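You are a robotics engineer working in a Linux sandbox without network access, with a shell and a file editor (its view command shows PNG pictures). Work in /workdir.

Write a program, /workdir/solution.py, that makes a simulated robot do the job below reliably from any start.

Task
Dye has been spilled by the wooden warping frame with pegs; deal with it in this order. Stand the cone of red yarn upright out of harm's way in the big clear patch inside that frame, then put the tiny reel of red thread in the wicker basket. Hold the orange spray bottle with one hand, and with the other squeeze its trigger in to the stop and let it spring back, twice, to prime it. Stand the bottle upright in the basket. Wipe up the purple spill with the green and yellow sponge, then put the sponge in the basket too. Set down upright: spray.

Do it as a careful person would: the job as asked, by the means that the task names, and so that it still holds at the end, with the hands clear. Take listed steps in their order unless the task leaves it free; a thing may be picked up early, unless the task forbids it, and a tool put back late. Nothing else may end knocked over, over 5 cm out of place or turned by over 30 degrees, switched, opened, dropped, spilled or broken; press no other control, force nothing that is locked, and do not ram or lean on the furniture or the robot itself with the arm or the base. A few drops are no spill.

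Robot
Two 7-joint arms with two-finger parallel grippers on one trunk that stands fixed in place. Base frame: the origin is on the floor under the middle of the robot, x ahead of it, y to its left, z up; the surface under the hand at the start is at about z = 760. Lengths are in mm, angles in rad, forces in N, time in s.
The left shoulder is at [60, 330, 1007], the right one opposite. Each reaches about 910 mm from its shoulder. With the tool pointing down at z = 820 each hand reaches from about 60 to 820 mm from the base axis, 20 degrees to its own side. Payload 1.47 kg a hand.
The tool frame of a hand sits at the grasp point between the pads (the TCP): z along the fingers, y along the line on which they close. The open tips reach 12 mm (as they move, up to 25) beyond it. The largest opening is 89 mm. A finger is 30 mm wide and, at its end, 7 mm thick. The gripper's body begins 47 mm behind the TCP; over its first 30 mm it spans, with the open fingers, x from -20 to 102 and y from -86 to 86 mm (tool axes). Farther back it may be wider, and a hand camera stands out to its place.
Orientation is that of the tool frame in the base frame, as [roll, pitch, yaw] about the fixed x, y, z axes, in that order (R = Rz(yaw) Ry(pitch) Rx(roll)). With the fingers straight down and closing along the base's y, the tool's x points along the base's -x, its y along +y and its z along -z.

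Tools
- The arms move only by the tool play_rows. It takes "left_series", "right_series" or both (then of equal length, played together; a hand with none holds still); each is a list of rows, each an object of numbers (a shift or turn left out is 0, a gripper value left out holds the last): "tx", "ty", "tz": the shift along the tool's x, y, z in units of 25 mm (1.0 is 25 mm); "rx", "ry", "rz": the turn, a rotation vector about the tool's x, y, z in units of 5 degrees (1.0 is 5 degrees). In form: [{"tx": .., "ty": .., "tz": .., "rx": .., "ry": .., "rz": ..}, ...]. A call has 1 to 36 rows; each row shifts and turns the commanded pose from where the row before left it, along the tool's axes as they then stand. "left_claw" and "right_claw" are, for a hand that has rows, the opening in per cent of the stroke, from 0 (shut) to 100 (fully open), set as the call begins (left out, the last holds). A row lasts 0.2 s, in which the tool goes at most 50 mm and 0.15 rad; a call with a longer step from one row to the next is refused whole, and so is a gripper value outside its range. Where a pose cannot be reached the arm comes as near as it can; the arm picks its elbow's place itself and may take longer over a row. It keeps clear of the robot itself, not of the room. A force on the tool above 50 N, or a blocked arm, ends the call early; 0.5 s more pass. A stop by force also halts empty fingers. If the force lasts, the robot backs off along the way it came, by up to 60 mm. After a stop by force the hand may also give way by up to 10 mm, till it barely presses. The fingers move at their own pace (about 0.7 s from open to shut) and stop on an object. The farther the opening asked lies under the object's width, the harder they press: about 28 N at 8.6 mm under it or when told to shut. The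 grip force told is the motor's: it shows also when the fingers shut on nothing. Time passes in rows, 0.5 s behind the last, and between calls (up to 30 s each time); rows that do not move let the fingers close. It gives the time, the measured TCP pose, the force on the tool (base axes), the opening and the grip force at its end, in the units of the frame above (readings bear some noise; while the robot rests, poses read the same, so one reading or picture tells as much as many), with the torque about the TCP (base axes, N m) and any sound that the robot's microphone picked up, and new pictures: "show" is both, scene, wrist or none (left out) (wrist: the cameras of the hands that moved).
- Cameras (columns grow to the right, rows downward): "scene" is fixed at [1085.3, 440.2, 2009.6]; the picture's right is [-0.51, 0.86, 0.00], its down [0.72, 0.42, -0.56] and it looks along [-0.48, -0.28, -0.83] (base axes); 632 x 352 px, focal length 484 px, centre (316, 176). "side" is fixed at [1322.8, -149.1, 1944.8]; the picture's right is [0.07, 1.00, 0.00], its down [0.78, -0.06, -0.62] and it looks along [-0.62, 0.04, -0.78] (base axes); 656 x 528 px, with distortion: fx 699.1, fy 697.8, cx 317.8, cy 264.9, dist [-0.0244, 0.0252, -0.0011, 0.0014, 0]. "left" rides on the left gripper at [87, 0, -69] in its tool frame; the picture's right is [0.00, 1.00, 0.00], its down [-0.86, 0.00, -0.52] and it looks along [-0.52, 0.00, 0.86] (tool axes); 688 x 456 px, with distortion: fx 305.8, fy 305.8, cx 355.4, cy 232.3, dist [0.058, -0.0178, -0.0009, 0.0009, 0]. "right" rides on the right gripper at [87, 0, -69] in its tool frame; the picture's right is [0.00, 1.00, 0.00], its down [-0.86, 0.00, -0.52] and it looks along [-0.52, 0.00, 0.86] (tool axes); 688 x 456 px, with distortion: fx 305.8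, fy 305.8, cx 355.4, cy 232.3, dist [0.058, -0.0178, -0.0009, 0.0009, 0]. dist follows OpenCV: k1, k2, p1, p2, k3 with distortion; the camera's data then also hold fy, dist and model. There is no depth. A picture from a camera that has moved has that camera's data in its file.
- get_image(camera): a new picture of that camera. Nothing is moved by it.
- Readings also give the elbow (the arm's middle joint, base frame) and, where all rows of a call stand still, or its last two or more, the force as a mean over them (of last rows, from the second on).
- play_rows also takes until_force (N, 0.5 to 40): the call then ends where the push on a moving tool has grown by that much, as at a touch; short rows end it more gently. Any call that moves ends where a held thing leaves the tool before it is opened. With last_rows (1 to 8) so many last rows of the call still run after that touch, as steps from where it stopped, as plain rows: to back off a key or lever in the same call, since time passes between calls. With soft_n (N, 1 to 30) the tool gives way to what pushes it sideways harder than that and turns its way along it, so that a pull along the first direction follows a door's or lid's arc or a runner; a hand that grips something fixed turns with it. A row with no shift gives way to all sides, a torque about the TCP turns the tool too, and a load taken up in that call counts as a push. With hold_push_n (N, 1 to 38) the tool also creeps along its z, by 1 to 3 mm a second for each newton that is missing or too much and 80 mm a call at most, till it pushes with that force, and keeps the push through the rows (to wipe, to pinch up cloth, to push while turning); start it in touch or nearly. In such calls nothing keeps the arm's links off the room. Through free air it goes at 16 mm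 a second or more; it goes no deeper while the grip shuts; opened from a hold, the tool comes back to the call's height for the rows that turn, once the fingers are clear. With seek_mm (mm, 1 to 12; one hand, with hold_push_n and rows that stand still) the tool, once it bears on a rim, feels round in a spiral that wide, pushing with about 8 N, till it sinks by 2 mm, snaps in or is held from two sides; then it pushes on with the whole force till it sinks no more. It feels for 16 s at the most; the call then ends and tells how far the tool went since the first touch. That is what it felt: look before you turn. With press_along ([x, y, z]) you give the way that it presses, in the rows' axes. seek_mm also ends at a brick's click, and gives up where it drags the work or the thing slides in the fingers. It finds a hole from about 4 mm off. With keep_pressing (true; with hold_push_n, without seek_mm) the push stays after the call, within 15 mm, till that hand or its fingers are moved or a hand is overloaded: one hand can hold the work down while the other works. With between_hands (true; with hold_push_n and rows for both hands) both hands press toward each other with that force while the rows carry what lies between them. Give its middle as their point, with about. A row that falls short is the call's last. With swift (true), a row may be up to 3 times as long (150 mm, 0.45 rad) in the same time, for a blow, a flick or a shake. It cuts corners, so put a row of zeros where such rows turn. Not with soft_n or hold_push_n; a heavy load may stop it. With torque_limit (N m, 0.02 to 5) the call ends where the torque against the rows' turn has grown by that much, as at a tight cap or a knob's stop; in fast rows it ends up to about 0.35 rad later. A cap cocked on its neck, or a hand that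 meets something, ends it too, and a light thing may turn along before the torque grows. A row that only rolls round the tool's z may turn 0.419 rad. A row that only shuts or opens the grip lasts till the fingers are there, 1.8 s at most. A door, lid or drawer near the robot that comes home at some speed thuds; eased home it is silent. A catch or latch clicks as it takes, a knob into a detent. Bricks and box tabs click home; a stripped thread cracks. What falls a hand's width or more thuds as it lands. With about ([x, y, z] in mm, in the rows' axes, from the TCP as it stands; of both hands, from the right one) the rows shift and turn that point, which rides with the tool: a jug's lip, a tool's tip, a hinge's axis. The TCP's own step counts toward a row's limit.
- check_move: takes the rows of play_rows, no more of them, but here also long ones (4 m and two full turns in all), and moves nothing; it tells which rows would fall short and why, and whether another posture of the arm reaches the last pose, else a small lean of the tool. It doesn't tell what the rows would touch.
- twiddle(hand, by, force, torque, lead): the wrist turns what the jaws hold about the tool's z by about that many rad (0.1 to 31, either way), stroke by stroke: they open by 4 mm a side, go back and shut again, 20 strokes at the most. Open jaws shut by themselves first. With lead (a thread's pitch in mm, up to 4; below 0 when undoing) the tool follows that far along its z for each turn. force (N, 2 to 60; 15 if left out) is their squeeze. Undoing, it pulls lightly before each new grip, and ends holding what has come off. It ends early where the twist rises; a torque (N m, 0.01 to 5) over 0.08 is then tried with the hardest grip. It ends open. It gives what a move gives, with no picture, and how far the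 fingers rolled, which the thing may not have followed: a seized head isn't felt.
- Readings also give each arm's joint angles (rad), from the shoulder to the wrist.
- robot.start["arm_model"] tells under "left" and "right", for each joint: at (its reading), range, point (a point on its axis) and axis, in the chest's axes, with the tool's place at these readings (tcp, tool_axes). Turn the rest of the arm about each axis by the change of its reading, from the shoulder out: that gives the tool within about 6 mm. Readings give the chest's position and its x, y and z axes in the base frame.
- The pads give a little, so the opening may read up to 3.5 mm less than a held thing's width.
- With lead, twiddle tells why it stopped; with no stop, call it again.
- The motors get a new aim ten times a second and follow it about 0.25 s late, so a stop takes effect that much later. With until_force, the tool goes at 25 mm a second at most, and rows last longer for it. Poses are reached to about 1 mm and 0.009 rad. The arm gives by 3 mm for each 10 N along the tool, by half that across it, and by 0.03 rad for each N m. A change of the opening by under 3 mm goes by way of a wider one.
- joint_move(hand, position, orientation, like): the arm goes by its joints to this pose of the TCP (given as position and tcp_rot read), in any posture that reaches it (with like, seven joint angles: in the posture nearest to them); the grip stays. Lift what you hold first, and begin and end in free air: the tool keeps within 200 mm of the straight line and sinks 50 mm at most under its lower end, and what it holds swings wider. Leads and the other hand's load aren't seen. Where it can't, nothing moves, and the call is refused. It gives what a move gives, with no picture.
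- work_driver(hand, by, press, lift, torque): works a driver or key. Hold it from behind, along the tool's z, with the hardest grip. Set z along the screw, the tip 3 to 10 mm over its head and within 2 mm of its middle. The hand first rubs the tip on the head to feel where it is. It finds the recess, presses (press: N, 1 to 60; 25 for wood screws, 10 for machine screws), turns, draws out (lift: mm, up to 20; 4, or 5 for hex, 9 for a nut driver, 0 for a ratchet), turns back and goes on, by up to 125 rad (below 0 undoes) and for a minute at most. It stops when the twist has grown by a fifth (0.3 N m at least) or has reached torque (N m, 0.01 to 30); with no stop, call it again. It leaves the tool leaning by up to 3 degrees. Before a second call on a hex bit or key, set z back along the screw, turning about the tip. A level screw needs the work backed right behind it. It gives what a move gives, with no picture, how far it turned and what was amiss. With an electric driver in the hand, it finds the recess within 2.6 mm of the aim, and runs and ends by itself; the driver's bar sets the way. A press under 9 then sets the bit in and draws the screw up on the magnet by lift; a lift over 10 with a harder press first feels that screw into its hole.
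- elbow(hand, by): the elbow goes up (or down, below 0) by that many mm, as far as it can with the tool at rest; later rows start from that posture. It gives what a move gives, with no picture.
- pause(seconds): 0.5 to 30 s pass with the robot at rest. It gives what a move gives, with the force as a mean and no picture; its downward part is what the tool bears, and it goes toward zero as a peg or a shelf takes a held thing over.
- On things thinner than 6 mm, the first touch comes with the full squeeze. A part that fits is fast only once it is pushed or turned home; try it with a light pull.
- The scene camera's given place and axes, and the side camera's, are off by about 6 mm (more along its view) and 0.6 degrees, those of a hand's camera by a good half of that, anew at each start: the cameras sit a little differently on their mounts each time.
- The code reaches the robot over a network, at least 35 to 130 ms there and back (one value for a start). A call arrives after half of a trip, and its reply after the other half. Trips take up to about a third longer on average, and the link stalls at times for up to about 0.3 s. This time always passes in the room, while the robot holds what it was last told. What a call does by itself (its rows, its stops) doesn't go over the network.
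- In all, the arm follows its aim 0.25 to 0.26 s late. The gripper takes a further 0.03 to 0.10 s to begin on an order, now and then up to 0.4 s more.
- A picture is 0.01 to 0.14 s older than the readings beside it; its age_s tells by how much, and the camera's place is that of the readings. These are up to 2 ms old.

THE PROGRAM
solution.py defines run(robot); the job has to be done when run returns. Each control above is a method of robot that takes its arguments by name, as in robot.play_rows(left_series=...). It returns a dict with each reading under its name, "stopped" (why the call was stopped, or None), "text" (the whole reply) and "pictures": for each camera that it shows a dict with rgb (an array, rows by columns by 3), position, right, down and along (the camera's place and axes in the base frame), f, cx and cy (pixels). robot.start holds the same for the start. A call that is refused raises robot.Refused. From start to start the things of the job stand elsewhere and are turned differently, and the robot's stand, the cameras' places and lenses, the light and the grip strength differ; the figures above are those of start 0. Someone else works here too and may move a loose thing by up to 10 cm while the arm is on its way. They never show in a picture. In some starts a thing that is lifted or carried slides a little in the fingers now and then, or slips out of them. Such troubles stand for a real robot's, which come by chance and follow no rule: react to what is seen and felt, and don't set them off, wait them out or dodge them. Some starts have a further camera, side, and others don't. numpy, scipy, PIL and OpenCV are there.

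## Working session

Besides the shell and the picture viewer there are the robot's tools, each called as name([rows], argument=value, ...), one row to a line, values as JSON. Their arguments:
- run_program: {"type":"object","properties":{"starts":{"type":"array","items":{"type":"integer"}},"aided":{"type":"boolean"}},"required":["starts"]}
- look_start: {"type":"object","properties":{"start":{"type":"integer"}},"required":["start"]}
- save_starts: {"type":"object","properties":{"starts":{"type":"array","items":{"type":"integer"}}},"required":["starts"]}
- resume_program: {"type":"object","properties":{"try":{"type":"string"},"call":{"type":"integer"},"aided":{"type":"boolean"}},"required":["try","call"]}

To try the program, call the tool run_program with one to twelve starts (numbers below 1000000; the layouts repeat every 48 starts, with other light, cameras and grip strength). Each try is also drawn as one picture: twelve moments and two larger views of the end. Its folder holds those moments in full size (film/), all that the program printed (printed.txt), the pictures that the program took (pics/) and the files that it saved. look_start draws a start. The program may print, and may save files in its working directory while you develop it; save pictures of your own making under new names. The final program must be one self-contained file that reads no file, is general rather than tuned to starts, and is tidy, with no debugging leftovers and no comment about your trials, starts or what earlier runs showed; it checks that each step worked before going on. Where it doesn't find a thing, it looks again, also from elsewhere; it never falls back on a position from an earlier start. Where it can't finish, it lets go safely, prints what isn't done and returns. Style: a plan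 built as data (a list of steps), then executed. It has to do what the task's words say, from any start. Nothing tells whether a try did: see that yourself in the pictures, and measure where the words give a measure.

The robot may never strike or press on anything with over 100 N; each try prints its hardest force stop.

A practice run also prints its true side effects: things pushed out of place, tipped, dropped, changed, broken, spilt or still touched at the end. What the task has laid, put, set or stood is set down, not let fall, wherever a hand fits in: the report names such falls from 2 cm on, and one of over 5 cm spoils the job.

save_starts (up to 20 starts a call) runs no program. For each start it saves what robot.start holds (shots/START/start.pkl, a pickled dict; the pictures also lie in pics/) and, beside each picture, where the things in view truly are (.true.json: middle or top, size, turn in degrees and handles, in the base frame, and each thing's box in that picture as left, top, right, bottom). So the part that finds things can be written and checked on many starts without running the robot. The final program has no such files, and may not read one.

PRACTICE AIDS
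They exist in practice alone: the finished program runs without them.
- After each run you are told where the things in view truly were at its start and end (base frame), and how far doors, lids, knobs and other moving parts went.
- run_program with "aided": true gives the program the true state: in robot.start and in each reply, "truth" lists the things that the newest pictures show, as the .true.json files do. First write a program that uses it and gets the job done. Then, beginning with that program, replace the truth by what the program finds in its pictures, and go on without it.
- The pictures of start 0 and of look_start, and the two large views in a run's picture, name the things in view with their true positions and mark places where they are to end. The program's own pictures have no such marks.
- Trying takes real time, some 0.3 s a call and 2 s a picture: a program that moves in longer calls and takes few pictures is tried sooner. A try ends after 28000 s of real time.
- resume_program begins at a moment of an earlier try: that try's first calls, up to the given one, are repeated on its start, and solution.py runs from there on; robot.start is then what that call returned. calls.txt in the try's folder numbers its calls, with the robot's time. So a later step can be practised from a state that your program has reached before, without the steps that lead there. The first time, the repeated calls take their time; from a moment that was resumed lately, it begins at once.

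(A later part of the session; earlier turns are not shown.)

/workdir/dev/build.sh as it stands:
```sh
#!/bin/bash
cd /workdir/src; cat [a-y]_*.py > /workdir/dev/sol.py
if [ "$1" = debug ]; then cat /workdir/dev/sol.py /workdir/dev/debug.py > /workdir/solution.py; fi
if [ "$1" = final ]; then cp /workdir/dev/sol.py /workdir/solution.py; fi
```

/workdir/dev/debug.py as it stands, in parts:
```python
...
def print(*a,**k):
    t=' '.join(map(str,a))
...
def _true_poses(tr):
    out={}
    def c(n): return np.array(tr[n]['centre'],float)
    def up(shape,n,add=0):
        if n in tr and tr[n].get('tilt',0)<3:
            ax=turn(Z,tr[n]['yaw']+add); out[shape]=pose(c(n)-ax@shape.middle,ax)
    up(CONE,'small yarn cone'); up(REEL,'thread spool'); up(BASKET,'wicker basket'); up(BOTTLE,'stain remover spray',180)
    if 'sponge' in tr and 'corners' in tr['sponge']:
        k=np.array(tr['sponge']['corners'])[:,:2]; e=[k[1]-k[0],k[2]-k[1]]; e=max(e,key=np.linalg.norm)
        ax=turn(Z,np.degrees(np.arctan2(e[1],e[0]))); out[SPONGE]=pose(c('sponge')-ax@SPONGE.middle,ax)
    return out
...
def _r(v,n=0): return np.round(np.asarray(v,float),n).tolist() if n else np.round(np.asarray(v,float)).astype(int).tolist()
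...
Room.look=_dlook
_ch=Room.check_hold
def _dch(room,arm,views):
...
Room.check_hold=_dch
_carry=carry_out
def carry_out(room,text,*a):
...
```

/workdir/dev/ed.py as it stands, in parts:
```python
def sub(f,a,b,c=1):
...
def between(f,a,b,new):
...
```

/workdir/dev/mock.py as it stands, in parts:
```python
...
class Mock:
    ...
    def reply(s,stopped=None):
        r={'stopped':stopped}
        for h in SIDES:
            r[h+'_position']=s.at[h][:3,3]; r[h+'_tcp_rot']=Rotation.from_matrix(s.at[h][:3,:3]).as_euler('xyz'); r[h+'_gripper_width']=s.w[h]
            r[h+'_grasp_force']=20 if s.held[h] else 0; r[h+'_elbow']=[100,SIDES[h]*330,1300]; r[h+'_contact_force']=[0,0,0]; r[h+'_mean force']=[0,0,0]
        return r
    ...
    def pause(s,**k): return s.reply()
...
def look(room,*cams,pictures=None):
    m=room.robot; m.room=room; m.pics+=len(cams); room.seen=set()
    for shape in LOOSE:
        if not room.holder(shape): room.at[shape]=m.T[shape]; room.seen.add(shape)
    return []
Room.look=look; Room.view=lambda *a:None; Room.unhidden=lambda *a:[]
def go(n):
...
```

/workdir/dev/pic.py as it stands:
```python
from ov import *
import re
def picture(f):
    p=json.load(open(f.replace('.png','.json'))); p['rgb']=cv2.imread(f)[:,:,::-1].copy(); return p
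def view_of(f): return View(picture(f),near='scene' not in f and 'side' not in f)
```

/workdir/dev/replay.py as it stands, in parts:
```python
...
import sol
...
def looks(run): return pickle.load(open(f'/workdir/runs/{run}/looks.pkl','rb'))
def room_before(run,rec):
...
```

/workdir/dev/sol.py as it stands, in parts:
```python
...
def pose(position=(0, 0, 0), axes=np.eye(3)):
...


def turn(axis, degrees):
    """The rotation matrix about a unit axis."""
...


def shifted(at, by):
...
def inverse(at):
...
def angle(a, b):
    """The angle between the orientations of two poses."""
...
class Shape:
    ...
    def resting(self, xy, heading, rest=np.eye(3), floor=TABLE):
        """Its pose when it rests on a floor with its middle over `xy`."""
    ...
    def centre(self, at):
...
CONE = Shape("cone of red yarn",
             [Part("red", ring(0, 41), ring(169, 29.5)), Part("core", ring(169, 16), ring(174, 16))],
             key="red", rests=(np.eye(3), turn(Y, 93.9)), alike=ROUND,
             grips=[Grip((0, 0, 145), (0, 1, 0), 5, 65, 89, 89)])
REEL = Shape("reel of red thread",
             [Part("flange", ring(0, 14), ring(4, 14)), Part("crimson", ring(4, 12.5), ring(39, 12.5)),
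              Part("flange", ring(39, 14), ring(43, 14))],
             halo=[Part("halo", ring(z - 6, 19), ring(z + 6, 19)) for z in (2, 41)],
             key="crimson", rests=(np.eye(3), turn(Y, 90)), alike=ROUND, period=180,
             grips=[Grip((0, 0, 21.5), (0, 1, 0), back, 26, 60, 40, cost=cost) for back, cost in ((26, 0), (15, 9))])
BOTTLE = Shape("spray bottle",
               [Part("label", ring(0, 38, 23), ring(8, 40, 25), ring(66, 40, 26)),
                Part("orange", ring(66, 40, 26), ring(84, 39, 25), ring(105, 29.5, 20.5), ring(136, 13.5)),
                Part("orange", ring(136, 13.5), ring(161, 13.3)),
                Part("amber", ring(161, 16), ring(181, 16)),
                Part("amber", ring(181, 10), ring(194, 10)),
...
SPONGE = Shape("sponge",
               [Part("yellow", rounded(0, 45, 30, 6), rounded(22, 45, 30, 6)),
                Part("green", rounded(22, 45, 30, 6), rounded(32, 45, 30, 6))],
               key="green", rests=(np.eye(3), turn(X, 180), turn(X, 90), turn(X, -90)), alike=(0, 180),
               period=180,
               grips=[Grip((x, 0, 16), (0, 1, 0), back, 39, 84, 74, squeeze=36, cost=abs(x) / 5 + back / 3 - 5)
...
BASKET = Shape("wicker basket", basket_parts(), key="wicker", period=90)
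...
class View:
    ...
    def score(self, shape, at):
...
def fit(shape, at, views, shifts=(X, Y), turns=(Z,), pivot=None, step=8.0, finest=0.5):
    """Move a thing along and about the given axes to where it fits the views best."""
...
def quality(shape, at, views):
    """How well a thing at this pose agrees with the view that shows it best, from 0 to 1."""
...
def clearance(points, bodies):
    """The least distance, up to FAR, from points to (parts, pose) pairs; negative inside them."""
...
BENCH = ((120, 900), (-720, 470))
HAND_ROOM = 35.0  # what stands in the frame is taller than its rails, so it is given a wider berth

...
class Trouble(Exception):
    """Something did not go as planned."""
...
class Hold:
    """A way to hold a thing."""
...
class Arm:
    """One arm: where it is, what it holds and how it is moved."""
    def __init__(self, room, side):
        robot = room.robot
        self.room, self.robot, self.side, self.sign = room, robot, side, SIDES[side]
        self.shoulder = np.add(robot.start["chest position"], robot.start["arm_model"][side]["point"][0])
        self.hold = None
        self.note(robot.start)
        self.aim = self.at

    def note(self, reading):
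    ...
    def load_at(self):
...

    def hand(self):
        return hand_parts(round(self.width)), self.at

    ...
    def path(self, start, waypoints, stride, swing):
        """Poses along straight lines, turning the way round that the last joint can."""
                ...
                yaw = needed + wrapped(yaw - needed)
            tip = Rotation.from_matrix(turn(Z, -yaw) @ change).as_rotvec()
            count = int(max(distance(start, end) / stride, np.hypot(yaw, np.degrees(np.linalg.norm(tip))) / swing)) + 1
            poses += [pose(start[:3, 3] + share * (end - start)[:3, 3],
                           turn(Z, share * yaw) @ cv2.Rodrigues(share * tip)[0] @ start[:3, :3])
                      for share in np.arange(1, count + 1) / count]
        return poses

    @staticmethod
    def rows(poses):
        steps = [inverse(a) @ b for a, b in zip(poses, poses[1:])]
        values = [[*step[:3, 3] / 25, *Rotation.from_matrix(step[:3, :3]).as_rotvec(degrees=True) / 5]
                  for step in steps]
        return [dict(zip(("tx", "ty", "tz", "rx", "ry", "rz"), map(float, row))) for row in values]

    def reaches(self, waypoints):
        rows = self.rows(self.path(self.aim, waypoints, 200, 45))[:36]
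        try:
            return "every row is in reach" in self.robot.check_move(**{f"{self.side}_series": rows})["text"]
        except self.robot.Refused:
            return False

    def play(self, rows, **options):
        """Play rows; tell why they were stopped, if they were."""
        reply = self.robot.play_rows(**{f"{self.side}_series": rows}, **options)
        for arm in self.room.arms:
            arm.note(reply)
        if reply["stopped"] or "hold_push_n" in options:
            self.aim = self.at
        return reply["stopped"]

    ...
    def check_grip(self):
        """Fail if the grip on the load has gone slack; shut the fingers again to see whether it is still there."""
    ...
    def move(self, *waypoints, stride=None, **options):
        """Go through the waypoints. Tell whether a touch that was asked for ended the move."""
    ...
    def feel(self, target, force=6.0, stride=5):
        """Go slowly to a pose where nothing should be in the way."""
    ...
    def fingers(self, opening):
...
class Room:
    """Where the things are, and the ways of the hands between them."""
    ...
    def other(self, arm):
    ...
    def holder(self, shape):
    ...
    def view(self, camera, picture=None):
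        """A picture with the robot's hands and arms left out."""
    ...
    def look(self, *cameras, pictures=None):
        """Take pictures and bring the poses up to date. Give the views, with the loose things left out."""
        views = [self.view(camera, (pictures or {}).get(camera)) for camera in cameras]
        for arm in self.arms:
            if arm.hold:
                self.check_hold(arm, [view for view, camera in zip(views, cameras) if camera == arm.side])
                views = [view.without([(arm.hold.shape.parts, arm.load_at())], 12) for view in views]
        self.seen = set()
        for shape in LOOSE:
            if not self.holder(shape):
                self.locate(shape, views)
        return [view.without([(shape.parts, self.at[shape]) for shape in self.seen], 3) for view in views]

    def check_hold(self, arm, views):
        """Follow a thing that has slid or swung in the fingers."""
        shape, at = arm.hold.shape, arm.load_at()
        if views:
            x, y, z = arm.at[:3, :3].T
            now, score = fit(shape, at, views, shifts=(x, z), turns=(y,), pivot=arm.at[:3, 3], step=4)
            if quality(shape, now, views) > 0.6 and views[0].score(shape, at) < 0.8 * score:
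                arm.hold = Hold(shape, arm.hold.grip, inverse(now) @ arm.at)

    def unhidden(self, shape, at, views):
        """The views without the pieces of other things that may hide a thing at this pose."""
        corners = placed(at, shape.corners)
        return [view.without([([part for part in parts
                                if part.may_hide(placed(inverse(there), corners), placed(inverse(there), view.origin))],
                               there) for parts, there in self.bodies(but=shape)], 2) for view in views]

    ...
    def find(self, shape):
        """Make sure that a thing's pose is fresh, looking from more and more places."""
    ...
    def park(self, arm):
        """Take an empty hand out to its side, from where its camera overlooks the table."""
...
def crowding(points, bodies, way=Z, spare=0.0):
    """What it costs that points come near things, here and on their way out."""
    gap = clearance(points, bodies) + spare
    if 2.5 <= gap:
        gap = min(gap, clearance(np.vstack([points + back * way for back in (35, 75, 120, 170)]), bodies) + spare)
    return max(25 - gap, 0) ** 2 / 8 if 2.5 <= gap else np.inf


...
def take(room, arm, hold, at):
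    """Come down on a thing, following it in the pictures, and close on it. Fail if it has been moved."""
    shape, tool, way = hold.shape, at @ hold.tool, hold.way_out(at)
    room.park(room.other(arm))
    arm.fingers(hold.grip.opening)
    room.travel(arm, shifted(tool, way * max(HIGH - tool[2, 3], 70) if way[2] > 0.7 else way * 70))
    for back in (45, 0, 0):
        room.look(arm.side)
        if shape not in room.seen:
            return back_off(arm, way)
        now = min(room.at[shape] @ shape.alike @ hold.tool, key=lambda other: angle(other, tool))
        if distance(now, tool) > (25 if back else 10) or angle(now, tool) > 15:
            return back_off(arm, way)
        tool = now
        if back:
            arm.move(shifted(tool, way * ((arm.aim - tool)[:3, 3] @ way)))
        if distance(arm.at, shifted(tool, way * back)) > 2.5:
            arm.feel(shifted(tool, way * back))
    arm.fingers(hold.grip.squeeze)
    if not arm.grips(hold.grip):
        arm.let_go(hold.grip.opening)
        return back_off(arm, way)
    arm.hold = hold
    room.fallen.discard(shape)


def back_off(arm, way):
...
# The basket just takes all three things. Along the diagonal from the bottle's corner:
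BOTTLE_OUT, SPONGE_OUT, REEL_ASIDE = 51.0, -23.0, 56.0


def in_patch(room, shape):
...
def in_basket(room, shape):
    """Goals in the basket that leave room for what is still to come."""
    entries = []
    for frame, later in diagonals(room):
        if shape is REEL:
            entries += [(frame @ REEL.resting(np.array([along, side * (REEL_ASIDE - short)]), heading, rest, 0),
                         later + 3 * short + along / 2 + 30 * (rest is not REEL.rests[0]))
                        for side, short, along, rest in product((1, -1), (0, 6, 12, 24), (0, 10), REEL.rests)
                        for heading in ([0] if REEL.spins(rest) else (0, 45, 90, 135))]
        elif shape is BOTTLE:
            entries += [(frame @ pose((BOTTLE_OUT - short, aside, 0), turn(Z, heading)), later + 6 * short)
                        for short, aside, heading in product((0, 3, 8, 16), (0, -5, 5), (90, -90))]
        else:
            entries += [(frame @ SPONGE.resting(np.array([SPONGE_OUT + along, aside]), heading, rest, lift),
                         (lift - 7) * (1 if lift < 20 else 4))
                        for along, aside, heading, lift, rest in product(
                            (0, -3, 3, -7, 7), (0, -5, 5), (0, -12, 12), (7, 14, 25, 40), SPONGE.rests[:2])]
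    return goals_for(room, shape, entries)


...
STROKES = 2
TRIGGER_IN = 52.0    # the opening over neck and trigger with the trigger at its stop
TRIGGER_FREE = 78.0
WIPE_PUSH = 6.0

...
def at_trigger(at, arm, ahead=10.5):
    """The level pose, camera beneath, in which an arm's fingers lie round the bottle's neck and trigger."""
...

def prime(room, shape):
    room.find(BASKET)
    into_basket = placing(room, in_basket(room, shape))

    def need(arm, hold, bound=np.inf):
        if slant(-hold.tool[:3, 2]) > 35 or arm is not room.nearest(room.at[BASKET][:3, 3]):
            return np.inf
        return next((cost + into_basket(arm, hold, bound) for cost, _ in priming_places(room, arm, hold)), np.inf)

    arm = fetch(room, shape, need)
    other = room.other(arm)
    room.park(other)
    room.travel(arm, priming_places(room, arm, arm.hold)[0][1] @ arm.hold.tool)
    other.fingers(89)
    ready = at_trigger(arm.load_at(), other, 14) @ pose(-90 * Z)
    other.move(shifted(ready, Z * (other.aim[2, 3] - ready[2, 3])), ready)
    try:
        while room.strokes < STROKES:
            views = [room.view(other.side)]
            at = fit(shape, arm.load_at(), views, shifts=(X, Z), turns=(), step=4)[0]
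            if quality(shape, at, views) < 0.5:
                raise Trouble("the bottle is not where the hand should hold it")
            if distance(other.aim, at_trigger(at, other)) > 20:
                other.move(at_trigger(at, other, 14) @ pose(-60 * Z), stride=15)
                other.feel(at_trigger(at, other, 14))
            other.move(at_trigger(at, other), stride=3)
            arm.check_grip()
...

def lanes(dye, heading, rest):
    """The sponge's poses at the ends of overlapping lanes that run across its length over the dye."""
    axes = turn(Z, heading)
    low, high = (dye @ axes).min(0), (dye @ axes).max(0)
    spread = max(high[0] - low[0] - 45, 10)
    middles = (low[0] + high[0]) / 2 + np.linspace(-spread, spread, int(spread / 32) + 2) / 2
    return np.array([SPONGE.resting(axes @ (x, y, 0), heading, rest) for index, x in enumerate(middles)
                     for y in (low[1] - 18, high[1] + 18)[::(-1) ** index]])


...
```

View /workdir/dev/r.png

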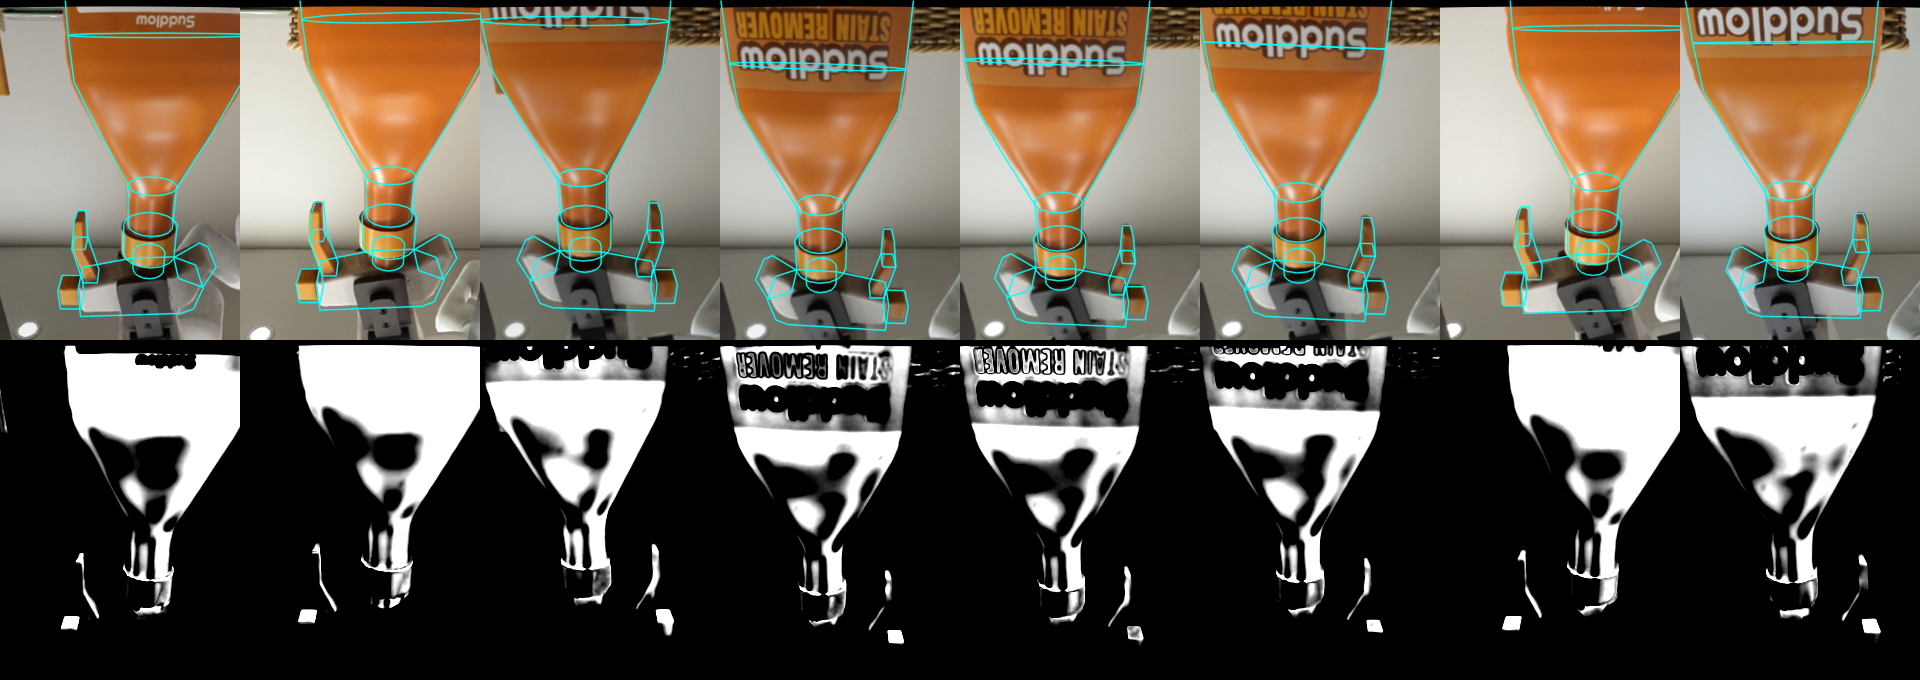

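```bash
cd /workdir/dev; cat > q9.py <<'E'
from replay import *
for d in sorted(glob.glob('../runs/019*')):
    run=os.path.basename(d)
    for rec in looks(run):
        if rec['start']: continue
        room=room_before(run,rec)
        views=[room.view(c) for c in rec['cams']]
        for arm in room.arms:
            if arm.hold and arm.side in rec['cams']:
                v=[views[rec['cams'].index(arm.side)]]; sh=arm.hold.shape; at=arm.load_at(); x,y,z=arm.at[:3,:3].T
                s0=v[0].score(sh,at); o=[]
                for S,T in (((),(y,)),((x,z),()),((x,z),(y,))):
                    now,s=fit(sh,at,v,shifts=S,turns=T,pivot=arm.at[:3,3],step=4)
                    o.append(f"{s0/s:.2f} q{quality(sh,now,v):.2f} d{(sh.centre(now)-sh.centre(at)).round().astype(int).tolist()} a{angle(now,at):.0f}".ljust(32))
                t=rec['truth'].get({CONE:'small yarn cone',REEL:'thread spool',BOTTLE:'stain remover spray',SPONGE:'sponge'}[sh]); nm=t['name']
                print(run[9:],rec['n'],sh.name[:6],*o,(np.array(t['centre'])-sh.centre(at)).round().astype(int).tolist() if nm in rec['fresh'] else '')
E
python3 q9.py
```

```text
10 21 cone o 1.00 q0.80 d[0, 0, 0] a0         0.90 q0.96 d[2, -1, -3] a0       0.89 q0.99 d[1, -1, -3] a1       [-2, 1, -5]
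10 45 reel o 0.90 q0.58 d[-1, -1, 0] a3       0.75 q0.62 d[-1, -1, 2] a0       0.75 q0.62 d[-1, -1, 2] a0       [-3, -5, 0]
10 71 spray  0.94 q0.92 d[2, 3, 0] a2         0.97 q0.93 d[-2, -3, -6] a0      0.89 q0.94 d[1, 1, -4] a2        [-2, -4, -4]
10 112 spray  1.00 q0.83 d[1, 1, 0] a1         0.92 q0.84 d[-2, -3, 3] a0       0.93 q0.83 d[-2, -4, 3] a1       [1, 1, -5]
10 115 spray  0.99 q0.78 d[0, 1, 0] a0         0.90 q0.86 d[2, 3, 2] a0         0.87 q0.78 d[6, 11, 0] a5        [-1, -2, -5]
10 157 sponge 0.91 q0.71 d[2, -2, 1] a7        0.63 q0.90 d[2, -2, -14] a0      0.63 q0.93 d[1, -2, -17] a3      [0, -1, -9]
10 161 sponge 1.00 q0.92 d[1, -1, 0] a1        1.00 q0.92 d[0, 0, 0] a0         1.00 q0.92 d[0, 0, 1] a1         [-1, 1, 8]
10 164 sponge 1.00 q0.92 d[0, 0, 0] a1         1.00 q0.92 d[0, 0, 0] a0         1.00 q0.91 d[1, -1, 1] a2        [1, 0, 9]
10 187 sponge 0.89 q0.77 d[4, -2, -2] a9       0.76 q0.87 d[-1, 1, -12] a0      0.76 q0.87 d[-1, 1, -12] a0      [-3, 3, -9]
11 21 cone o 0.99 q0.99 d[-2, 1, 0] a2        0.96 q0.98 d[0, 0, 3] a0         0.96 q0.99 d[-5, 3, 2] a4        [-1, 0, -1]
11 45 reel o 0.83 q0.66 d[0, 1, 0] a3         0.79 q0.66 d[0, 1, 2] a0         0.79 q0.65 d[0, 0, 5] a2         [-1, 2, 1]
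11 70 spray  0.98 q0.89 d[1, 1, 0] a1         0.97 q0.95 d[-1, 0, -4] a0       0.95 q0.92 d[1, 0, -3] a1        [-2, 0, 0]
11 111 spray  0.98 q0.82 d[0, -1, 0] a0        0.86 q0.95 d[0, 0, -6] a0        0.84 q0.93 d[1, -4, -6] a2       [-1, 2, -6]
11 146 sponge 1.00 q0.73 d[0, 0, 0] a2         0.64 q0.93 d[4, 2, -8] a0        0.63 q0.94 d[3, 2, -9] a2        [1, 0, -7]
11 150 sponge 1.00 q0.95 d[0, 0, 0] a0         1.00 q0.95 d[0, 0, 0] a0         1.00 q0.95 d[0, 0, 0] a0         [-2, -1, 2]
11 175 sponge 0.92 q0.71 d[4, 2, 0] a10        0.62 q0.89 d[2, 1, -10] a0       0.61 q0.91 d[1, 0, -12] a3       [-2, -1, -9]
11 178 sponge 0.99 q0.91 d[-1, 1, 0] a2        0.99 q0.93 d[-2, 1, -3] a0       0.99 q0.93 d[-2, 1, -3] a1       [-3, 2, 4]
11 201 sponge 0.96 q0.73 d[3, 1, 0] a7         0.76 q0.86 d[2, 0, -8] a0        0.75 q0.88 d[1, 0, -10] a3       [-4, -1, -8]
11 204 sponge 1.00 q0.88 d[0, 0, 0] a0         1.00 q0.88 d[0, 0, 0] a0         1.00 q0.88 d[0, 0, 0] a0         [-5, -1, 2]
11 207 sponge 0.99 q0.88 d[-1, 0, 0] a1        0.98 q0.90 d[-2, 1, -2] a0       0.97 q0.92 d[-3, 2, -5] a4       [-4, 2, 1]
11 231 sponge 0.99 q0.78 d[-1, 0, 0] a2        0.74 q0.94 d[-1, 0, -10] a0      0.73 q0.94 d[0, 0, -11] a3       [-4, -1, -9]
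12 21 cone o 1.00 q0.96 d[-1, 0, 0] a1        0.91 q0.98 d[0, 0, 6] a0         0.91 q0.98 d[0, 0, 6] a0         [0, 0, -1]
12 46 reel o 0.86 q0.52 d[0, 0, 0] a1         0.58 q0.60 d[0, 0, -5] a0        0.64 q0.57 d[1, 1, 1] a2         [-1, 0, -1]
12 73 spray  0.97 q0.92 d[-1, 2, 0] a1        0.98 q0.93 d[0, 0, -2] a0        0.94 q0.93 d[-1, 1, -2] a2       [2, -1, -1]
12 113 spray  0.97 q0.84 d[3, 0, 0] a2         0.94 q0.94 d[-1, 0, -6] a0       0.87 q0.93 d[3, 0, -7] a2        [-1, 0, -6]
12 116 spray  0.99 q0.77 d[2, 2, 0] a2         0.86 q0.88 d[1, 1, 0] a0         0.83 q0.79 d[9, 10, 2] a5        [-1, -1, -6]
12 152 sponge 0.92 q0.73 d[2, -2, 1] a7        0.69 q0.87 d[3, -3, -7] a0       0.67 q0.90 d[2, -2, -12] a5      [-1, 0, -10]
12 156 sponge 1.00 q0.90 d[0, 0, 0] a0         1.00 q0.90 d[0, 0, 0] a0         1.00 q0.90 d[0, 0, 0] a0         [-2, 2, 0]
12 159 sponge 0.99 q0.89 d[0, 0, 0] a1         0.99 q0.91 d[-1, 1, -2] a0       0.99 q0.91 d[-1, 1, -2] a0       [-2, 2, 1]
12 183 sponge 0.94 q0.75 d[2, -2, 0] a7        0.76 q0.87 d[1, -1, -7] a0       0.75 q0.88 d[1, -1, -9] a2       [-3, 3, -10]
12 186 sponge 0.99 q0.84 d[0, 0, 0] a1         0.99 q0.85 d[-1, 1, -1] a0       0.99 q0.85 d[-1, 1, -1] a0       [-4, 4, -1]
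5 22 cone o 0.95 q0.75 d[-5, 1, 0] a4        0.93 q0.75 d[-9, 2, 4] a0        0.93 q0.75 d[-7, 2, 3] a2        [-11, 3, 0]
5 47 reel o 0.90 q0.52 d[0, 1, 0] a2         0.76 q0.55 d[-3, 5, -13] a0      0.82 q0.53 d[-2, 3, -5] a1       [0, 2, 0]
5 110 spray  0.77 q0.83 d[-6, 0, 1] a4        0.90 q0.74 d[-3, 0, -6] a0       0.77 q0.86 d[-9, 0, -8] a4       [-8, 0, 2]
5 121 spray  1.00 q0.89 d[0, 0, 0] a0         1.00 q0.86 d[0, 0, 0] a0         1.00 q0.87 d[0, 0, 0] a0         [0, 0, 10]
5 132 spray  1.00 q0.88 d[0, 0, 0] a0         1.00 q0.89 d[0, 0, 1] a0         1.00 q0.89 d[0, 0, 1] a0         [0, 0, 10]
5 149 spray  0.98 q0.90 d[-1, 1, 0] a1        0.96 q0.87 d[0, 0, 2] a0         0.96 q0.85 d[1, -1, 3] a1        [0, 1, 10]
5 185 sponge 0.96 q0.76 d[2, -2, 1] a6        0.76 q0.89 d[1, -1, -10] a0      0.76 q0.89 d[1, -1, -10] a2      [0, 2, -11]
5 189 sponge 1.00 q0.89 d[0, 0, 0] a0         0.99 q0.90 d[0, 0, -2] a0        0.99 q0.91 d[-1, 1, -3] a1       [-2, 3, -1]
5 192 sponge 0.99 q0.87 d[0, 0, 0] a1         1.00 q0.88 d[0, 0, -1] a0        1.00 q0.88 d[0, 0, -1] a0        [-4, -1, -1]
5 195 sponge 1.00 q0.88 d[0, 0, 0] a1         1.00 q0.88 d[0, 0, -1] a0        1.00 q0.88 d[0, 0, -1] a1        [-3, -2, 0]
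8 22 cone o 0.99 q0.90 d[-5, 1, 0] a5        0.82 q0.98 d[1, 0, 8] a0         0.82 q0.99 d[-5, 1, 7] a5        [1, 0, 0]
8 48 reel o 0.99 q0.84 d[0, 0, 0] a1         1.00 q0.84 d[0, 0, 0] a0         0.99 q0.85 d[0, 0, 0] a1         [0, 0, -2]
8 74 spray  1.00 q0.87 d[-3, -2, 0] a2       0.89 q0.91 d[2, 1, 0] a0         0.92 q0.93 d[2, 1, -5] a1        [1, 1, 0]
8 114 spray  0.99 q0.89 d[-2, -4, 1] a3       0.96 q0.93 d[1, 2, -1] a0        0.92 q0.88 d[-3, -10, 6] a7      [1, 2, 0]
8 153 sponge 0.86 q0.80 d[4, 2, -1] a8        0.74 q0.88 d[3, 1, -8] a0        0.74 q0.88 d[3, 1, -8] a0        [1, 1, -8]
8 157 sponge 1.00 q0.88 d[0, 0, 0] a0         1.00 q0.88 d[0, 0, 0] a0         1.00 q0.88 d[0, 0, 0] a0         [-1, -1, 0]
8 181 sponge 0.91 q0.84 d[-3, 1, -1] a7       0.77 q0.91 d[0, 0, -7] a0        0.75 q0.93 d[0, 0, -9] a4        [-6, 3, -9]
9 21 cone o 0.97 q0.94 d[-5, 1, 0] a4        0.91 q0.92 d[2, -1, 7] a0        0.91 q0.93 d[-5, 1, 6] a5        [-3, 1, -2]
9 45 reel o 1.00 q0.66 d[0, 0, 0] a0         0.94 q0.69 d[0, 0, -1] a0        0.92 q0.69 d[1, 1, 1] a2         [-3, -2, -1]
9 70 spray  0.98 q0.87 d[1, 1, 0] a1         0.99 q0.90 d[1, 1, 0] a0         0.97 q0.89 d[2, 1, 5] a0         [1, 1, -3]
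9 111 spray  1.00 q0.88 d[0, 0, 0] a0         1.00 q0.89 d[0, 0, 0] a0         1.00 q0.87 d[1, 1, 1] a1         [-3, -3, 0]
9 150 sponge 0.98 q0.72 d[1, -1, 1] a4        0.73 q0.88 d[2, -2, -12] a0      0.73 q0.88 d[2, -2, -12] a0      [-3, 2, -10]
9 154 sponge 1.00 q0.88 d[0, 0, 0] a0         1.00 q0.88 d[0, 0, 0] a0         1.00 q0.88 d[0, 0, 0] a0         [-5, 4, 2]
9 157 sponge 0.99 q0.89 d[0, -1, 0] a1        0.99 q0.90 d[0, 0, -1] a0        0.98 q0.90 d[0, 0, -1] a1        [-3, 4, 4]
```

```bash
cd /workdir/dev; cat ed.py; cat > e7.py <<'E'
from ed import *
sub('f_arm','''    def hand(self):
''','''    def load_fits(self, views):
        """Fits of the load in which it has swung in the fingers, slid, or done both."""
        x, y, z = self.at[:3, :3].T
        return [fit(self.hold.shape, self.load_at(), views, shifts, turns, pivot=self.at[:3, 3], step=4)
                for shifts, turns in (((), (y,)), ((x, z), ()), ((x, z), (y,)))]

    def note_load(self, at):
        self.hold = Hold(self.hold.shape, self.hold.grip, inverse(at) @ self.at)

    def hand(self):
''')
sub('f_arm','''        self.hold = None
        self.note(robot.start)''','''        self.hold = None
        self.clicked = False  # whether a click was heard in its latest move
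        self.note(robot.start)''')
sub('f_arm','''            arm.note(reply)
''','''            arm.note(reply)
        self.clicked = "click" in reply["text"]
''')
between('g_room','    def check_hold','    def unhidden','''    @staticmethod
    def check_hold(arm, view):
        """Follow a thing that has clearly moved in the fingers, by the simplest change that fits."""
        shape, fits = arm.hold.shape, arm.load_fits([view])
        now, score = max(zip(fits, (1, 1, 0.95)), key=lambda entry: entry[0][1] * entry[1])[0]
        if quality(shape, now, [view]) > 0.6 and view.score(shape, arm.load_at()) < 0.8 * score:
            arm.note_load(now)

''')
sub('g_room','''            if arm.hold:
                self.check_hold(arm, [view for view, camera in zip(views, cameras) if camera == arm.side])
''','''            if arm.hold and arm.side in cameras:
                self.check_hold(arm, views[cameras.index(arm.side)])
            if arm.hold:
''')
between('i_steps','''    try:
        while room.strokes''','def lanes','''    try:
        side_views = [room.view(other.side)]
        at = arm.load_fits(side_views)[-1][0]
        if quality(shape, at, side_views) < 0.3:
            raise Trouble("the bottle is not where the hand should hold it")
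        arm.note_load(at)
        other.move(at_trigger(at, other, 14) @ pose(-60 * Z), stride=15)
        other.feel(at_trigger(at, other, 14))
        other.move(at_trigger(at, other), stride=3)
        while room.strokes < STROKES:
            stroke(room, arm, other)
    finally:
        other.fingers(89)
        other.move(ready, stride=12)
        other.move(shifted(ready, 200 * Z))
        room.park(other)


def stroke(room, holder, arm):
    """Squeeze the trigger till it clicks at its stop, and let it spring back."""
    holder.check_grip()
    arm.fingers(0)
    clicked = arm.clicked
    room.strokes += clicked
    holder.check_grip()
    arm.fingers(TRIGGER_FREE)
    room.robot.pause(seconds=1.0)
    if not clicked:
        raise Trouble("the trigger did not go to its stop")


''')
sub('i_steps','''TRIGGER_IN = 52.0    # the opening over neck and trigger with the trigger at its stop
TRIGGER_FREE = 78.0
''','''TRIGGER_FREE = 78.0  # an opening that lets the trigger all the way out
''')
sub('i_steps','''def prime(room, shape):
    room.find(BASKET)
''','''def prime(room, shape):
    if room.strokes == STROKES:
        return
    room.find(BASKET)
''')
sub('i_steps','''            entries += [(frame @ SPONGE.resting(np.array([SPONGE_OUT + along, aside]), heading, rest, lift),
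                         (lift - 7) * (1 if lift < 20 else 4))
                        for along, aside, heading, lift, rest in product(
                            (0, -3, 3, -7, 7), (0, -5, 5), (0, -12, 12), (7, 14, 25, 40), SPONGE.rests[:2])]
''','''            entries += [(frame @ SPONGE.resting(np.array([SPONGE_OUT + along, aside]), heading, turn(Y, tilt) @ rest, lift),
                         (lift - 7) * (1 if lift < 20 else 4) + abs(tilt) * 1.5)
                        for along, aside, heading, (lift, tilt), rest in product(
                            (0, -3, 3, -7, 7), (0, -5, 5), (0, -12, 12), SPONGE_SEATS, SPONGE.rests[:2])]
''')
sub('i_steps','''BOTTLE_OUT, SPONGE_OUT, REEL_ASIDE = 51.0, -23.0, 56.0
''','''BOTTLE_OUT, SPONGE_OUT, REEL_ASIDE = 51.0, -23.0, 56.0
SPONGE_SEATS = ((7, 0), (14, 0), (25, 0), (40, 0), (7, 8), (7, -8), (14, 8), (14, -8))  # height, tilt
''')
sub('h_carry','''        room.look(arm.side)
        if shape not in room.seen:
            return back_off(arm, way)
''','''        view = room.look(arm.side)[0]
        if shape not in room.seen and (back or view.score(shape, room.at[shape]) <= 0):
            return back_off(arm, way)
''')
sub('h_carry','''        gap = min(gap, clearance(np.vstack([points + back * way for back in (35, 75, 120, 170)]), bodies) + spare)
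''','''        gap = min(gap, clearance(np.vstack([points + back * way for back in range(25, 180, 25)]), bodies) + spare)
''')
sub('e_find','HAND_ROOM = 35.0','HAND_ROOM = 60.0')
E
python3 e7.py; python3 - <<'E'
s=open('/workdir/dev/debug.py').read()
a=s.index('_ch=Room.check_hold'); b=s.index('_carry=carry_out')
s=s[:a]+'''_nl=Arm.note_load
def _dnl(arm,now):
    at=arm.load_at(); sh=arm.hold.shape
    print(f"     refit d{_r(sh.centre(now)-sh.centre(at))} a{angle(now,at):.0f}")
    _nl(arm,now)
Arm.note_load=_dnl
'''+s[b:]
open('/workdir/dev/debug.py','w').write(s)
s=open('/workdir/dev/mock.py').read()
s=s.replace("r={'stopped':stopped}","r={'stopped':stopped,'text':'click'}").replace("    return []\nRoom.look","    return [None]\nRoom.look")
open('/workdir/dev/mock.py','w').write(s)
E
./build.sh debug; cp m0.txt m0_old.txt; cp m1.txt m1_old.txt; cat msum.sh; nproc
(python3 mock.py 0 24 > m0.txt 2>&1 &  python3 mock.py 24 48 > m1.txt 2>&1; wait); bash msum.sh
```

```text
def sub(f,a,b,c=1):
    f='/workdir/src/'+f; s=open(f).read(); assert s.count(a)>=1,(f,a); open(f,'w').write(s.replace(a,b) if c==0 else s.replace(a,b,c))
def between(f,a,b,new):
    f='/workdir/src/'+f; s=open(f).read(); i=s.index(a); j=s.index(b,i+1) if b else len(s); open(f,'w').write(s[:i]+new+s[j:])
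cat m0.txt m1.txt | grep -v "job is done" | sed -E 's/takes //g; s/\.0//g; s/calls [0-9]+ rows [0-9]+ pics [0-9]+//; s/\[\[.*\], \[(.*)\]\]/[\1]/; s/,0,(5|26|7)\)/)/g; s/, / /g; s/ at \[[^]]*\]//g' | cut -c1-150
2
Traceback (most recent call last):
  File "/workdir/dev/mock.py" line 71 in <module>
    for n in range(int(sys.argv[1]),int(sys.argv[2])): go(n)
                                                       ~~^^^
  File "/workdir/dev/mock.py" line 67 in go
    sol.ATTEMPTS=2; t=time.time(); run(m)
                                   ~~~^^^
  File "/workdir/dev/sol.py" line 1554 in run
    done = len(list(takewhile(lambda step: carry_out(room *step) PLAN)))
               ~~~~^^^^^^^^^^^^^^^^^^^^^^^^^^^^^^^^^^^^^^^^^^^^^^^^^^^^^^
  File "/workdir/dev/sol.py" line 1554 in <lambda>
    done = len(list(takewhile(lambda step: carry_out(room *step) PLAN)))
                                           ~~~~~~~~~^^^^^^^^^^^^^
  File "/workdir/dev/sol.py" line 1529 in carry_out
    action(room *details)
    ~~~~~~^^^^^^^^^^^^^^^^
  File "/workdir/dev/sol.py" line 1336 in get_bearings
    close = [view for view in views if view.near]
                                       ^^^^^^^^^
AttributeError: 'NoneType' object has no attribute 'near'
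Traceback (most recent call last):
  File "/workdir/dev/mock.py" line 71 in <module>
    for n in range(int(sys.argv[1]),int(sys.argv[2])): go(n)
                                                       ~~^^^
  File "/workdir/dev/mock.py" line 67 in go
    sol.ATTEMPTS=2; t=time.time(); run(m)
                                   ~~~^^^
  File "/workdir/dev/sol.py" line 1554 in run
    done = len(list(takewhile(lambda step: carry_out(room *step) PLAN)))
               ~~~~^^^^^^^^^^^^^^^^^^^^^^^^^^^^^^^^^^^^^^^^^^^^^^^^^^^^^^
  File "/workdir/dev/sol.py" line 1554 in <lambda>
    done = len(list(takewhile(lambda step: carry_out(room *step) PLAN)))
                                           ~~~~~~~~~^^^^^^^^^^^^^
  File "/workdir/dev/sol.py" line 1529 in carry_out
    action(room *details)
    ~~~~~~^^^^^^^^^^^^^^^^
  File "/workdir/dev/sol.py" line 1336 in get_bearings
    close = [view for view in views if view.near]
                                       ^^^^^^^^^
AttributeError: 'NoneType' object has no attribute 'near'Traceback (most recent call last):
  File "/workdir/dev/e7.py", line 2, in <module>
    sub('f_arm','''    def hand(self):
    ~~~^^^^^^^^^^^^^^^^^^^^^^^^^^^^^^^
    ''','''    def load_fits(self, views):
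    ^^^^^^^^^^^^^^^^^^^^^^^^^^^^^^^^^^^^^^
    ...<8 lines>...
        def hand(self):
        ^^^^^^^^^^^^^^^
    ''')
    ^^^^
  File "/workdir/dev/ed.py", line 2, in sub
    f='/workdir/src/'+f; s=open(f).read(); assert s.count(a)>=1,(f,a); open(f,'w').write(s.replace(a,b) if c==0 else s.replace(a,b,c))
                           ~~~~^^^
FileNotFoundError: [Errno 2] No such file or directory: '/workdir/src/f_arm'
```

```bash
cd /workdir/dev; sed -i "s|f='/workdir/src/'+f;|f='/workdir/src/'+f+('' if f.endswith('.py') else '.py');|" ed.py; python3 e7.py
sed -i 's/    return \[None\]/    return [type("V",(),{"near":True})()]/' mock.py
./build.sh debug; (python3 mock.py 0 24 > m0.txt 2>&1 &  python3 mock.py 24 48 > m1.txt 2>&1; wait); bash msum.sh
```

```text
0 13s  l cone(40) l reel(30) r spra(10) l spra(10) l spon(10,-15,25) [15 15 14]
1 11s  l cone(40) l reel(20) r spra(0) l spra(10) r spon(30,15,25) l spon(0,0,25) [21 -21 8]
2 11s  l cone(40) r reel(30) r spra(20) l spra(10) r spon(0,0,25) [20 14 14]
3 15s  l cone(40) l reel(20) r spra(10) l spra(10) r spon(0,0,16) l spon(0,-15,25) [-16 16 8]
4 11s  l cone(30) l reel(20) r spra(10) l spra(10) l spon(0,0,25) [-18 12 14]
5 11s  l cone(20) l reel(20) l spra(15,0,17) l spra(10) l spon(0,0,25) [-14 -20 14]
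6 11s  r cone(30) l reel(30) r spra(10) l spra(20) r spon(0,0,25) [-21 21 8]
7 14s  l cone(40) r reel(30) r spra(10) l spra(20) r spon(0,0,16) l spon(0,0,25) [21 21 8]
8 14s  l cone(40) r reel(30) r spra(10) l spra(10) r spon(0,0,16) l spon(20,0,25) [21 14 14]
9 11s  l cone(40) l reel(20) r spra(10) l spra(10) r spon(0,0,25) [20 14 14]
10 12s  l cone(30) r reel(30) r spra(0) l spra(0) l spon(10,-15,25) [-15 -15 14]
11 16s  l cone(40) l reel(20) r spra(10) l spra(10) r spon(10,0,16) l spon(0,-15,25) [16 16 8]
12 10s  l cone(30) l reel(20) r spra(0) l spra(10) l spon(10,-15,25) [-15 15 14]
13 12s  l cone(40) r reel(20) r spra(0) l spra(10) r spon(0,0,25) [21 21 8]
14 11s  l cone(30) l reel(20) r spra(10) l spra(10) l spon(10,-15,25) [-15 -15 14]
15 10s  l cone(40) l reel(20) r spra(20) l spra(10) l spon(10,-15,25) [15 -15 14]
16 9s  l cone(30) l reel(30) l spra(30) l spon(0,0,25) [21 21 8]
17 14s  l cone(40) l reel(20) r spra(10) l spra(20) r spon(10,0,16) l spon(0,0,25) [21 21 8]
18 12s  l cone(30) l reel(20) r spra(0) l spra(10) l spon(0,0,25) [12 18 14]
19 12s  l cone(40) l reel(40) l spra(30) r spon(10,0,16) l spon(0,0,25) [21 -21 8]
20 13s  r cone(40) l reel(20) r spra(0) l spra(10) r spon(0,0,25) [-21 -21 8]
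21 12s  l cone(20) l reel(20) r spra(10) l spra(10) l spon(0,0,25) [-14 -20 14]
22 14s  r cone(30) r reel(30) r spra(10) l spra(10) r spon(0,0,25) [21 -21 8]
23 11s  l cone(20) l reel(20) r spra(0) l spra(10) l spon(0,0,25) [-20 14 14]
24 12s  l cone(40) l reel(20) r spra(10) l spra(10) l spon(10,-15,25) [15 -15 14]
25 10s  r cone(40) r reel(20) r spra(10) l spra(20) r spon(0,0,25) [-21 -21 8]
26 13s  l cone(20) l reel(20) r spra(0) l spra(0) l spon(0,0,25) [-20 -14 14]
27 12s  l cone(40) r reel(20) r spra(0) l spra(10) l spon(10,-15,25) [15 15 14]
28 15s  l cone(40) r reel(40) r spra(10) l spra(20) r spon(10,0,16) l spon(0,0,25) [21 21 8]
29 10s  r cone(40) l reel(20) r spra(10) l spra(10) r spon(0,0,25) [14 -20 14]
30 11s  r cone(40) r reel(20) r spra(0) l spra(10) r spon(0,0,25) [-14 20 14]
31 11s  l cone(30) l reel(20) l spra(30) l spon(0,0,25) [20 -14 14]
32 11s  l cone(40) l reel(20) r spra(0) l spra(20) r spon(0,0,25) [-21 21 8]
33 12s  l cone(30) r reel(20) r spra(0) l spra(10) r spon(0,0,25) [20 14 14]
34 11s  l cone(40) r reel(40) r spra(20) l spra(10) r spon(0,0,25) [-20 -14 14]
35 12s  l cone(40) r reel(20) r spra(0) l spra(10) r spon(0,0,25) [-21 21 8]
36 13s  l cone(40) l reel(20) l spra(30) r spon(10,0,16) l spon(0,0,25) [-21 21 8]
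37 13s  l cone(30) l reel(20) r spra(10) l spra(0) l spon(10,-15,25) [-15 -15 14]
38 11s  l cone(20) r reel(10) l reel(20) l spra(0) l spon(0,0,25) [-21 21 8]
39 12s  l cone(30) r reel(20) r spra(10) l spra(10) l spon(0,0,25) [14 -20 14]
40 10s  l cone(40) r reel(30) r spra(10) l spra(10) l spon(10,-15,25) [-15 -15 14]
41 10s  l cone(40) l reel(20) r spra(10) l spra(10) l spon(10,-15,25) [-15 15 14]
42 10s  l cone(40) l reel(20) r spra(0) l spra(10) r spon(0,0,25) [-18 12 14]
43 14s  l cone(30) r reel(20) r spra(0) l spra(10) l spon(0,0,25) [14 -20 14]
44 15s  l cone(40) r reel(20) r spra(10) l spra(10) r spon(0,0,25) [21 -21 8]
45 12s  l cone(40) l reel(20) r spra(0) l spra(10) l spon(10,-15,25) [-15 -15 14]
46 11s  l cone(20) l reel(30) l spra(10) l spon(0,0,25) [-14 -20 14]
47 12s  l cone(40) l reel(20) r spra(0) l spra(20) l spon(10,-15,25) [-15 -15 14]
```

run_program(starts=[13,14,15,16,17,18,19,20,21,22,23,24], aided=true)

```text
start 13: the program ran to its end; ended at 338 s after 178 calls; force stops 0; side effects: none; picture: runs/020_start13/film.png
truly, at the start (base frame, mm): small yarn cone middle [500.0, 30.0, 847.0], turned -90.0 degrees; space inside the warping board top [750.0, 70.0, 760.0], turned -90.0 degrees; thread spool middle [296.0, -312.0, 781.0], turned 29.0 degrees; wicker basket middle [361.0, 218.0, 805.0], turned -72.0 degrees; stain remover spray middle [441.0, -292.0, 872.0], turned -65.0 degrees; stain remover spray trigger middle [428.0, -265.0, 940.0], turned to -0.0 degrees (shut 0.0, open 20.0); basket top [361.0, 218.0, 768.0], turned -72.0 degrees; sponge middle [301.0, -111.0, 776.0]; taut yarn hank middle [626.0, -50.0, 813.0], turned -90.0 degrees
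truly, at the end (base frame, mm): small yarn cone middle [740.0, 55.0, 848.0], turned -75.0 degrees; space inside the warping board top [750.0, 70.0, 760.0], turned -90.0 degrees; thread spool middle [384.0, 268.0, 789.0], turned -28.0 degrees; wicker basket middle [358.0, 217.0, 805.0], turned -72.0 degrees; stain remover spray middle [308.0, 229.0, 880.0], turned 63.0 degrees; stain remover spray trigger middle [294.0, 202.0, 948.0], turned to -0.0 degrees (shut 0.0, open 20.0); basket top [358.0, 217.0, 768.0], turned -72.0 degrees; sponge middle [384.0, 205.0, 784.0]; yarn scale tare button middle [594.0, 705.0, 781.0], slid to -0.0 (shut 0.0, open 2.0)
truly, parts that move: stain remover spray trigger turns from 0 (shut) to 20 (open) degrees: -0 at the start, -0 to 20 on the way, -0 at the end; yarn scale tare button slides from 0 (shut) to 2 (open) mm: -0 at the start, -0 to -0 on the way, -0 at the end
---------------------------------------------------------------------------------------------------------------------------------------------------------------------------------------------------------------------------------------------------------------------------------------------------------------------------------------------------------------------------------------------------------------------------------------------------------------------------------------------------------------------------------------------------------------------------------------------------------------------------------------------------------------------------------------------------------------------------------------------------------------------------------------------------------------------------------------------------------------------------------------------------------------------------------------------------------------------------------------------------------------------------------------------------------------------------------------------------------------------------------------------------------------------------------------------------------------------------------------------------------------------------------------------------------------------------------------------------------------------------------------------------------------------------------------------------------------------------------------------------------------------------------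--------------------------------------------------------------------------------------------------------------------------------------------------------------------------------------------------------------------------------------------------------------------------------------------------------------------------------------------------------------------------------------------------------------------------------------------------------------------------------------------------------------------------------------------------------------------------------------------------------------------------------------------------------------------------------------------------------------------------------------------------------------------------------------------------------------------------------------------------------------------------------------------------------------------------------------------------------------------------------------------------------------------------
#32 cm | #33 cm | #178 The job is done.

start 14: the program ran to its end; ended at 395 s after 233 calls; force stops 0; side effects: none; picture: runs/020_start14/film.png
truly, at the start (base frame, mm): small yarn cone middle [466.0, 63.0, 847.0], turned 10.0 degrees; space inside the warping board top [750.0, 70.0, 760.0], turned -90.0 degrees; thread spool middle [386.0, -211.0, 781.0], turned 29.0 degrees; wicker basket middle [402.0, 252.0, 805.0], turned 166.0 degrees; stain remover spray middle [456.0, -395.0, 872.0], turned -18.0 degrees; stain remover spray trigger middle [427.0, -386.0, 940.0], turned to -0.0 degrees (shut 0.0, open 20.0); basket top [402.0, 252.0, 768.0], turned 166.0 degrees; sponge middle [316.0, 23.0, 776.0]; taut yarn hank middle [626.0, -50.0, 813.0], turned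 -90.0 degrees
truly, at the end (base frame, mm): small yarn cone middle [715.0, 51.0, 847.0], turned 26.0 degrees; space inside the warping board top [750.0, 70.0, 760.0], turned -90.0 degrees; thread spool middle [441.0, 275.0, 789.0], turned 95.0 degrees; wicker basket middle [402.0, 252.0, 805.0], turned 166.0 degrees; stain remover spray middle [370.0, 287.0, 880.0], turned 30.0 degrees; stain remover spray trigger middle [344.0, 272.0, 948.0], turned to -0.0 degrees (shut 0.0, open 20.0); basket top [402.0, 252.0, 768.0], turned 166.0 degrees; sponge middle [415.0, 228.0, 784.0]; yarn scale tare button middle [594.0, 705.0, 781.0], slid to -0.0 (shut 0.0, open 2.0)
truly, parts that move: stain remover spray trigger turns from 0 (shut) to 20 (open) degrees: -0 at the start, -0 to 20 on the way, -0 at the end; yarn scale tare button slides from 0 (shut) to 2 (open) mm: -0 at the start, -0 to -0 on the way, -0 at the end
--------------------------------------------------------------------------------------------------------------------------------------------------------------------------------------------------------------------------------------------------------------------------------------------------------------------------------------------------------------------------------------------------------------------------------------------------------------------------------------------------------------------------------------------------------------------------------------------------------------------------------------------------------------------------------------------------------------------------------------------------------------------------------------------------------------------------------------------------------------------------------------------------------------------------------------------------------------------------------------------------------------------------------------------------------------------------------------------------------------------------------------------------------------------------------------------------------------------------------------------------------------------------------------------------------------------------------------------------------------------------------------------------------------------------------------------------------------------------------------------------------------------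----------------------------------------------------------------------------------------------------------------------------------------------------------------------------------------------------------------------------------------------------------------------------------------------------------------------------------------------------------------------------------------------------------------------------------------------------------------------------------------------------------------------------------------------------------------------------------------------------------------------------------------------------------------------------------------------------------------------------------------------------------------------------------------------------------------------------------------------------------------------------------------------------------------------------------------------------------------------------------------------------------
#187 there is no room to set the sponge down | #233 The job is done.

start 15: the program ran to its end; ended at 310 s after 173 calls; force stops 0; side effects: none; picture: runs/020_start15/film.png
truly, at the start (base frame, mm): small yarn cone middle [503.0, 102.0, 847.0], turned -46.0 degrees; space inside the warping board top [800.0, 120.0, 760.0], turned -90.0 degrees; thread spool middle [378.0, -141.0, 781.0], turned -139.0 degrees; wicker basket middle [450.0, 308.0, 805.0], turned 29.0 degrees; stain remover spray middle [493.0, -236.0, 872.0], turned -112.0 degrees; stain remover spray trigger middle [504.0, -208.0, 940.0], turned to -0.0 degrees (shut 0.0, open 20.0); basket top [450.0, 308.0, 768.0], turned 29.0 degrees; sponge middle [395.0, 22.0, 776.0]
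truly, at the end (base frame, mm): small yarn cone middle [800.0, 111.0, 847.0], turned -32.0 degrees; space inside the warping board top [800.0, 120.0, 760.0], turned -90.0 degrees; thread spool middle [468.0, 362.0, 789.0], turned -6.0 degrees; wicker basket middle [450.0, 308.0, 805.0], turned 29.0 degrees; stain remover spray middle [405.0, 327.0, 880.0], turned -106.0 degrees; stain remover spray trigger middle [414.0, 356.0, 948.0], turned to -0.0 degrees (shut 0.0, open 20.0); basket top [450.0, 308.0, 768.0], turned 29.0 degrees; sponge middle [474.0, 298.0, 784.0]
truly, parts that move: stain remover spray trigger turns from 0 (shut) to 20 (open) degrees: -0 at the start, -0 to 20 on the way, -0 at the end
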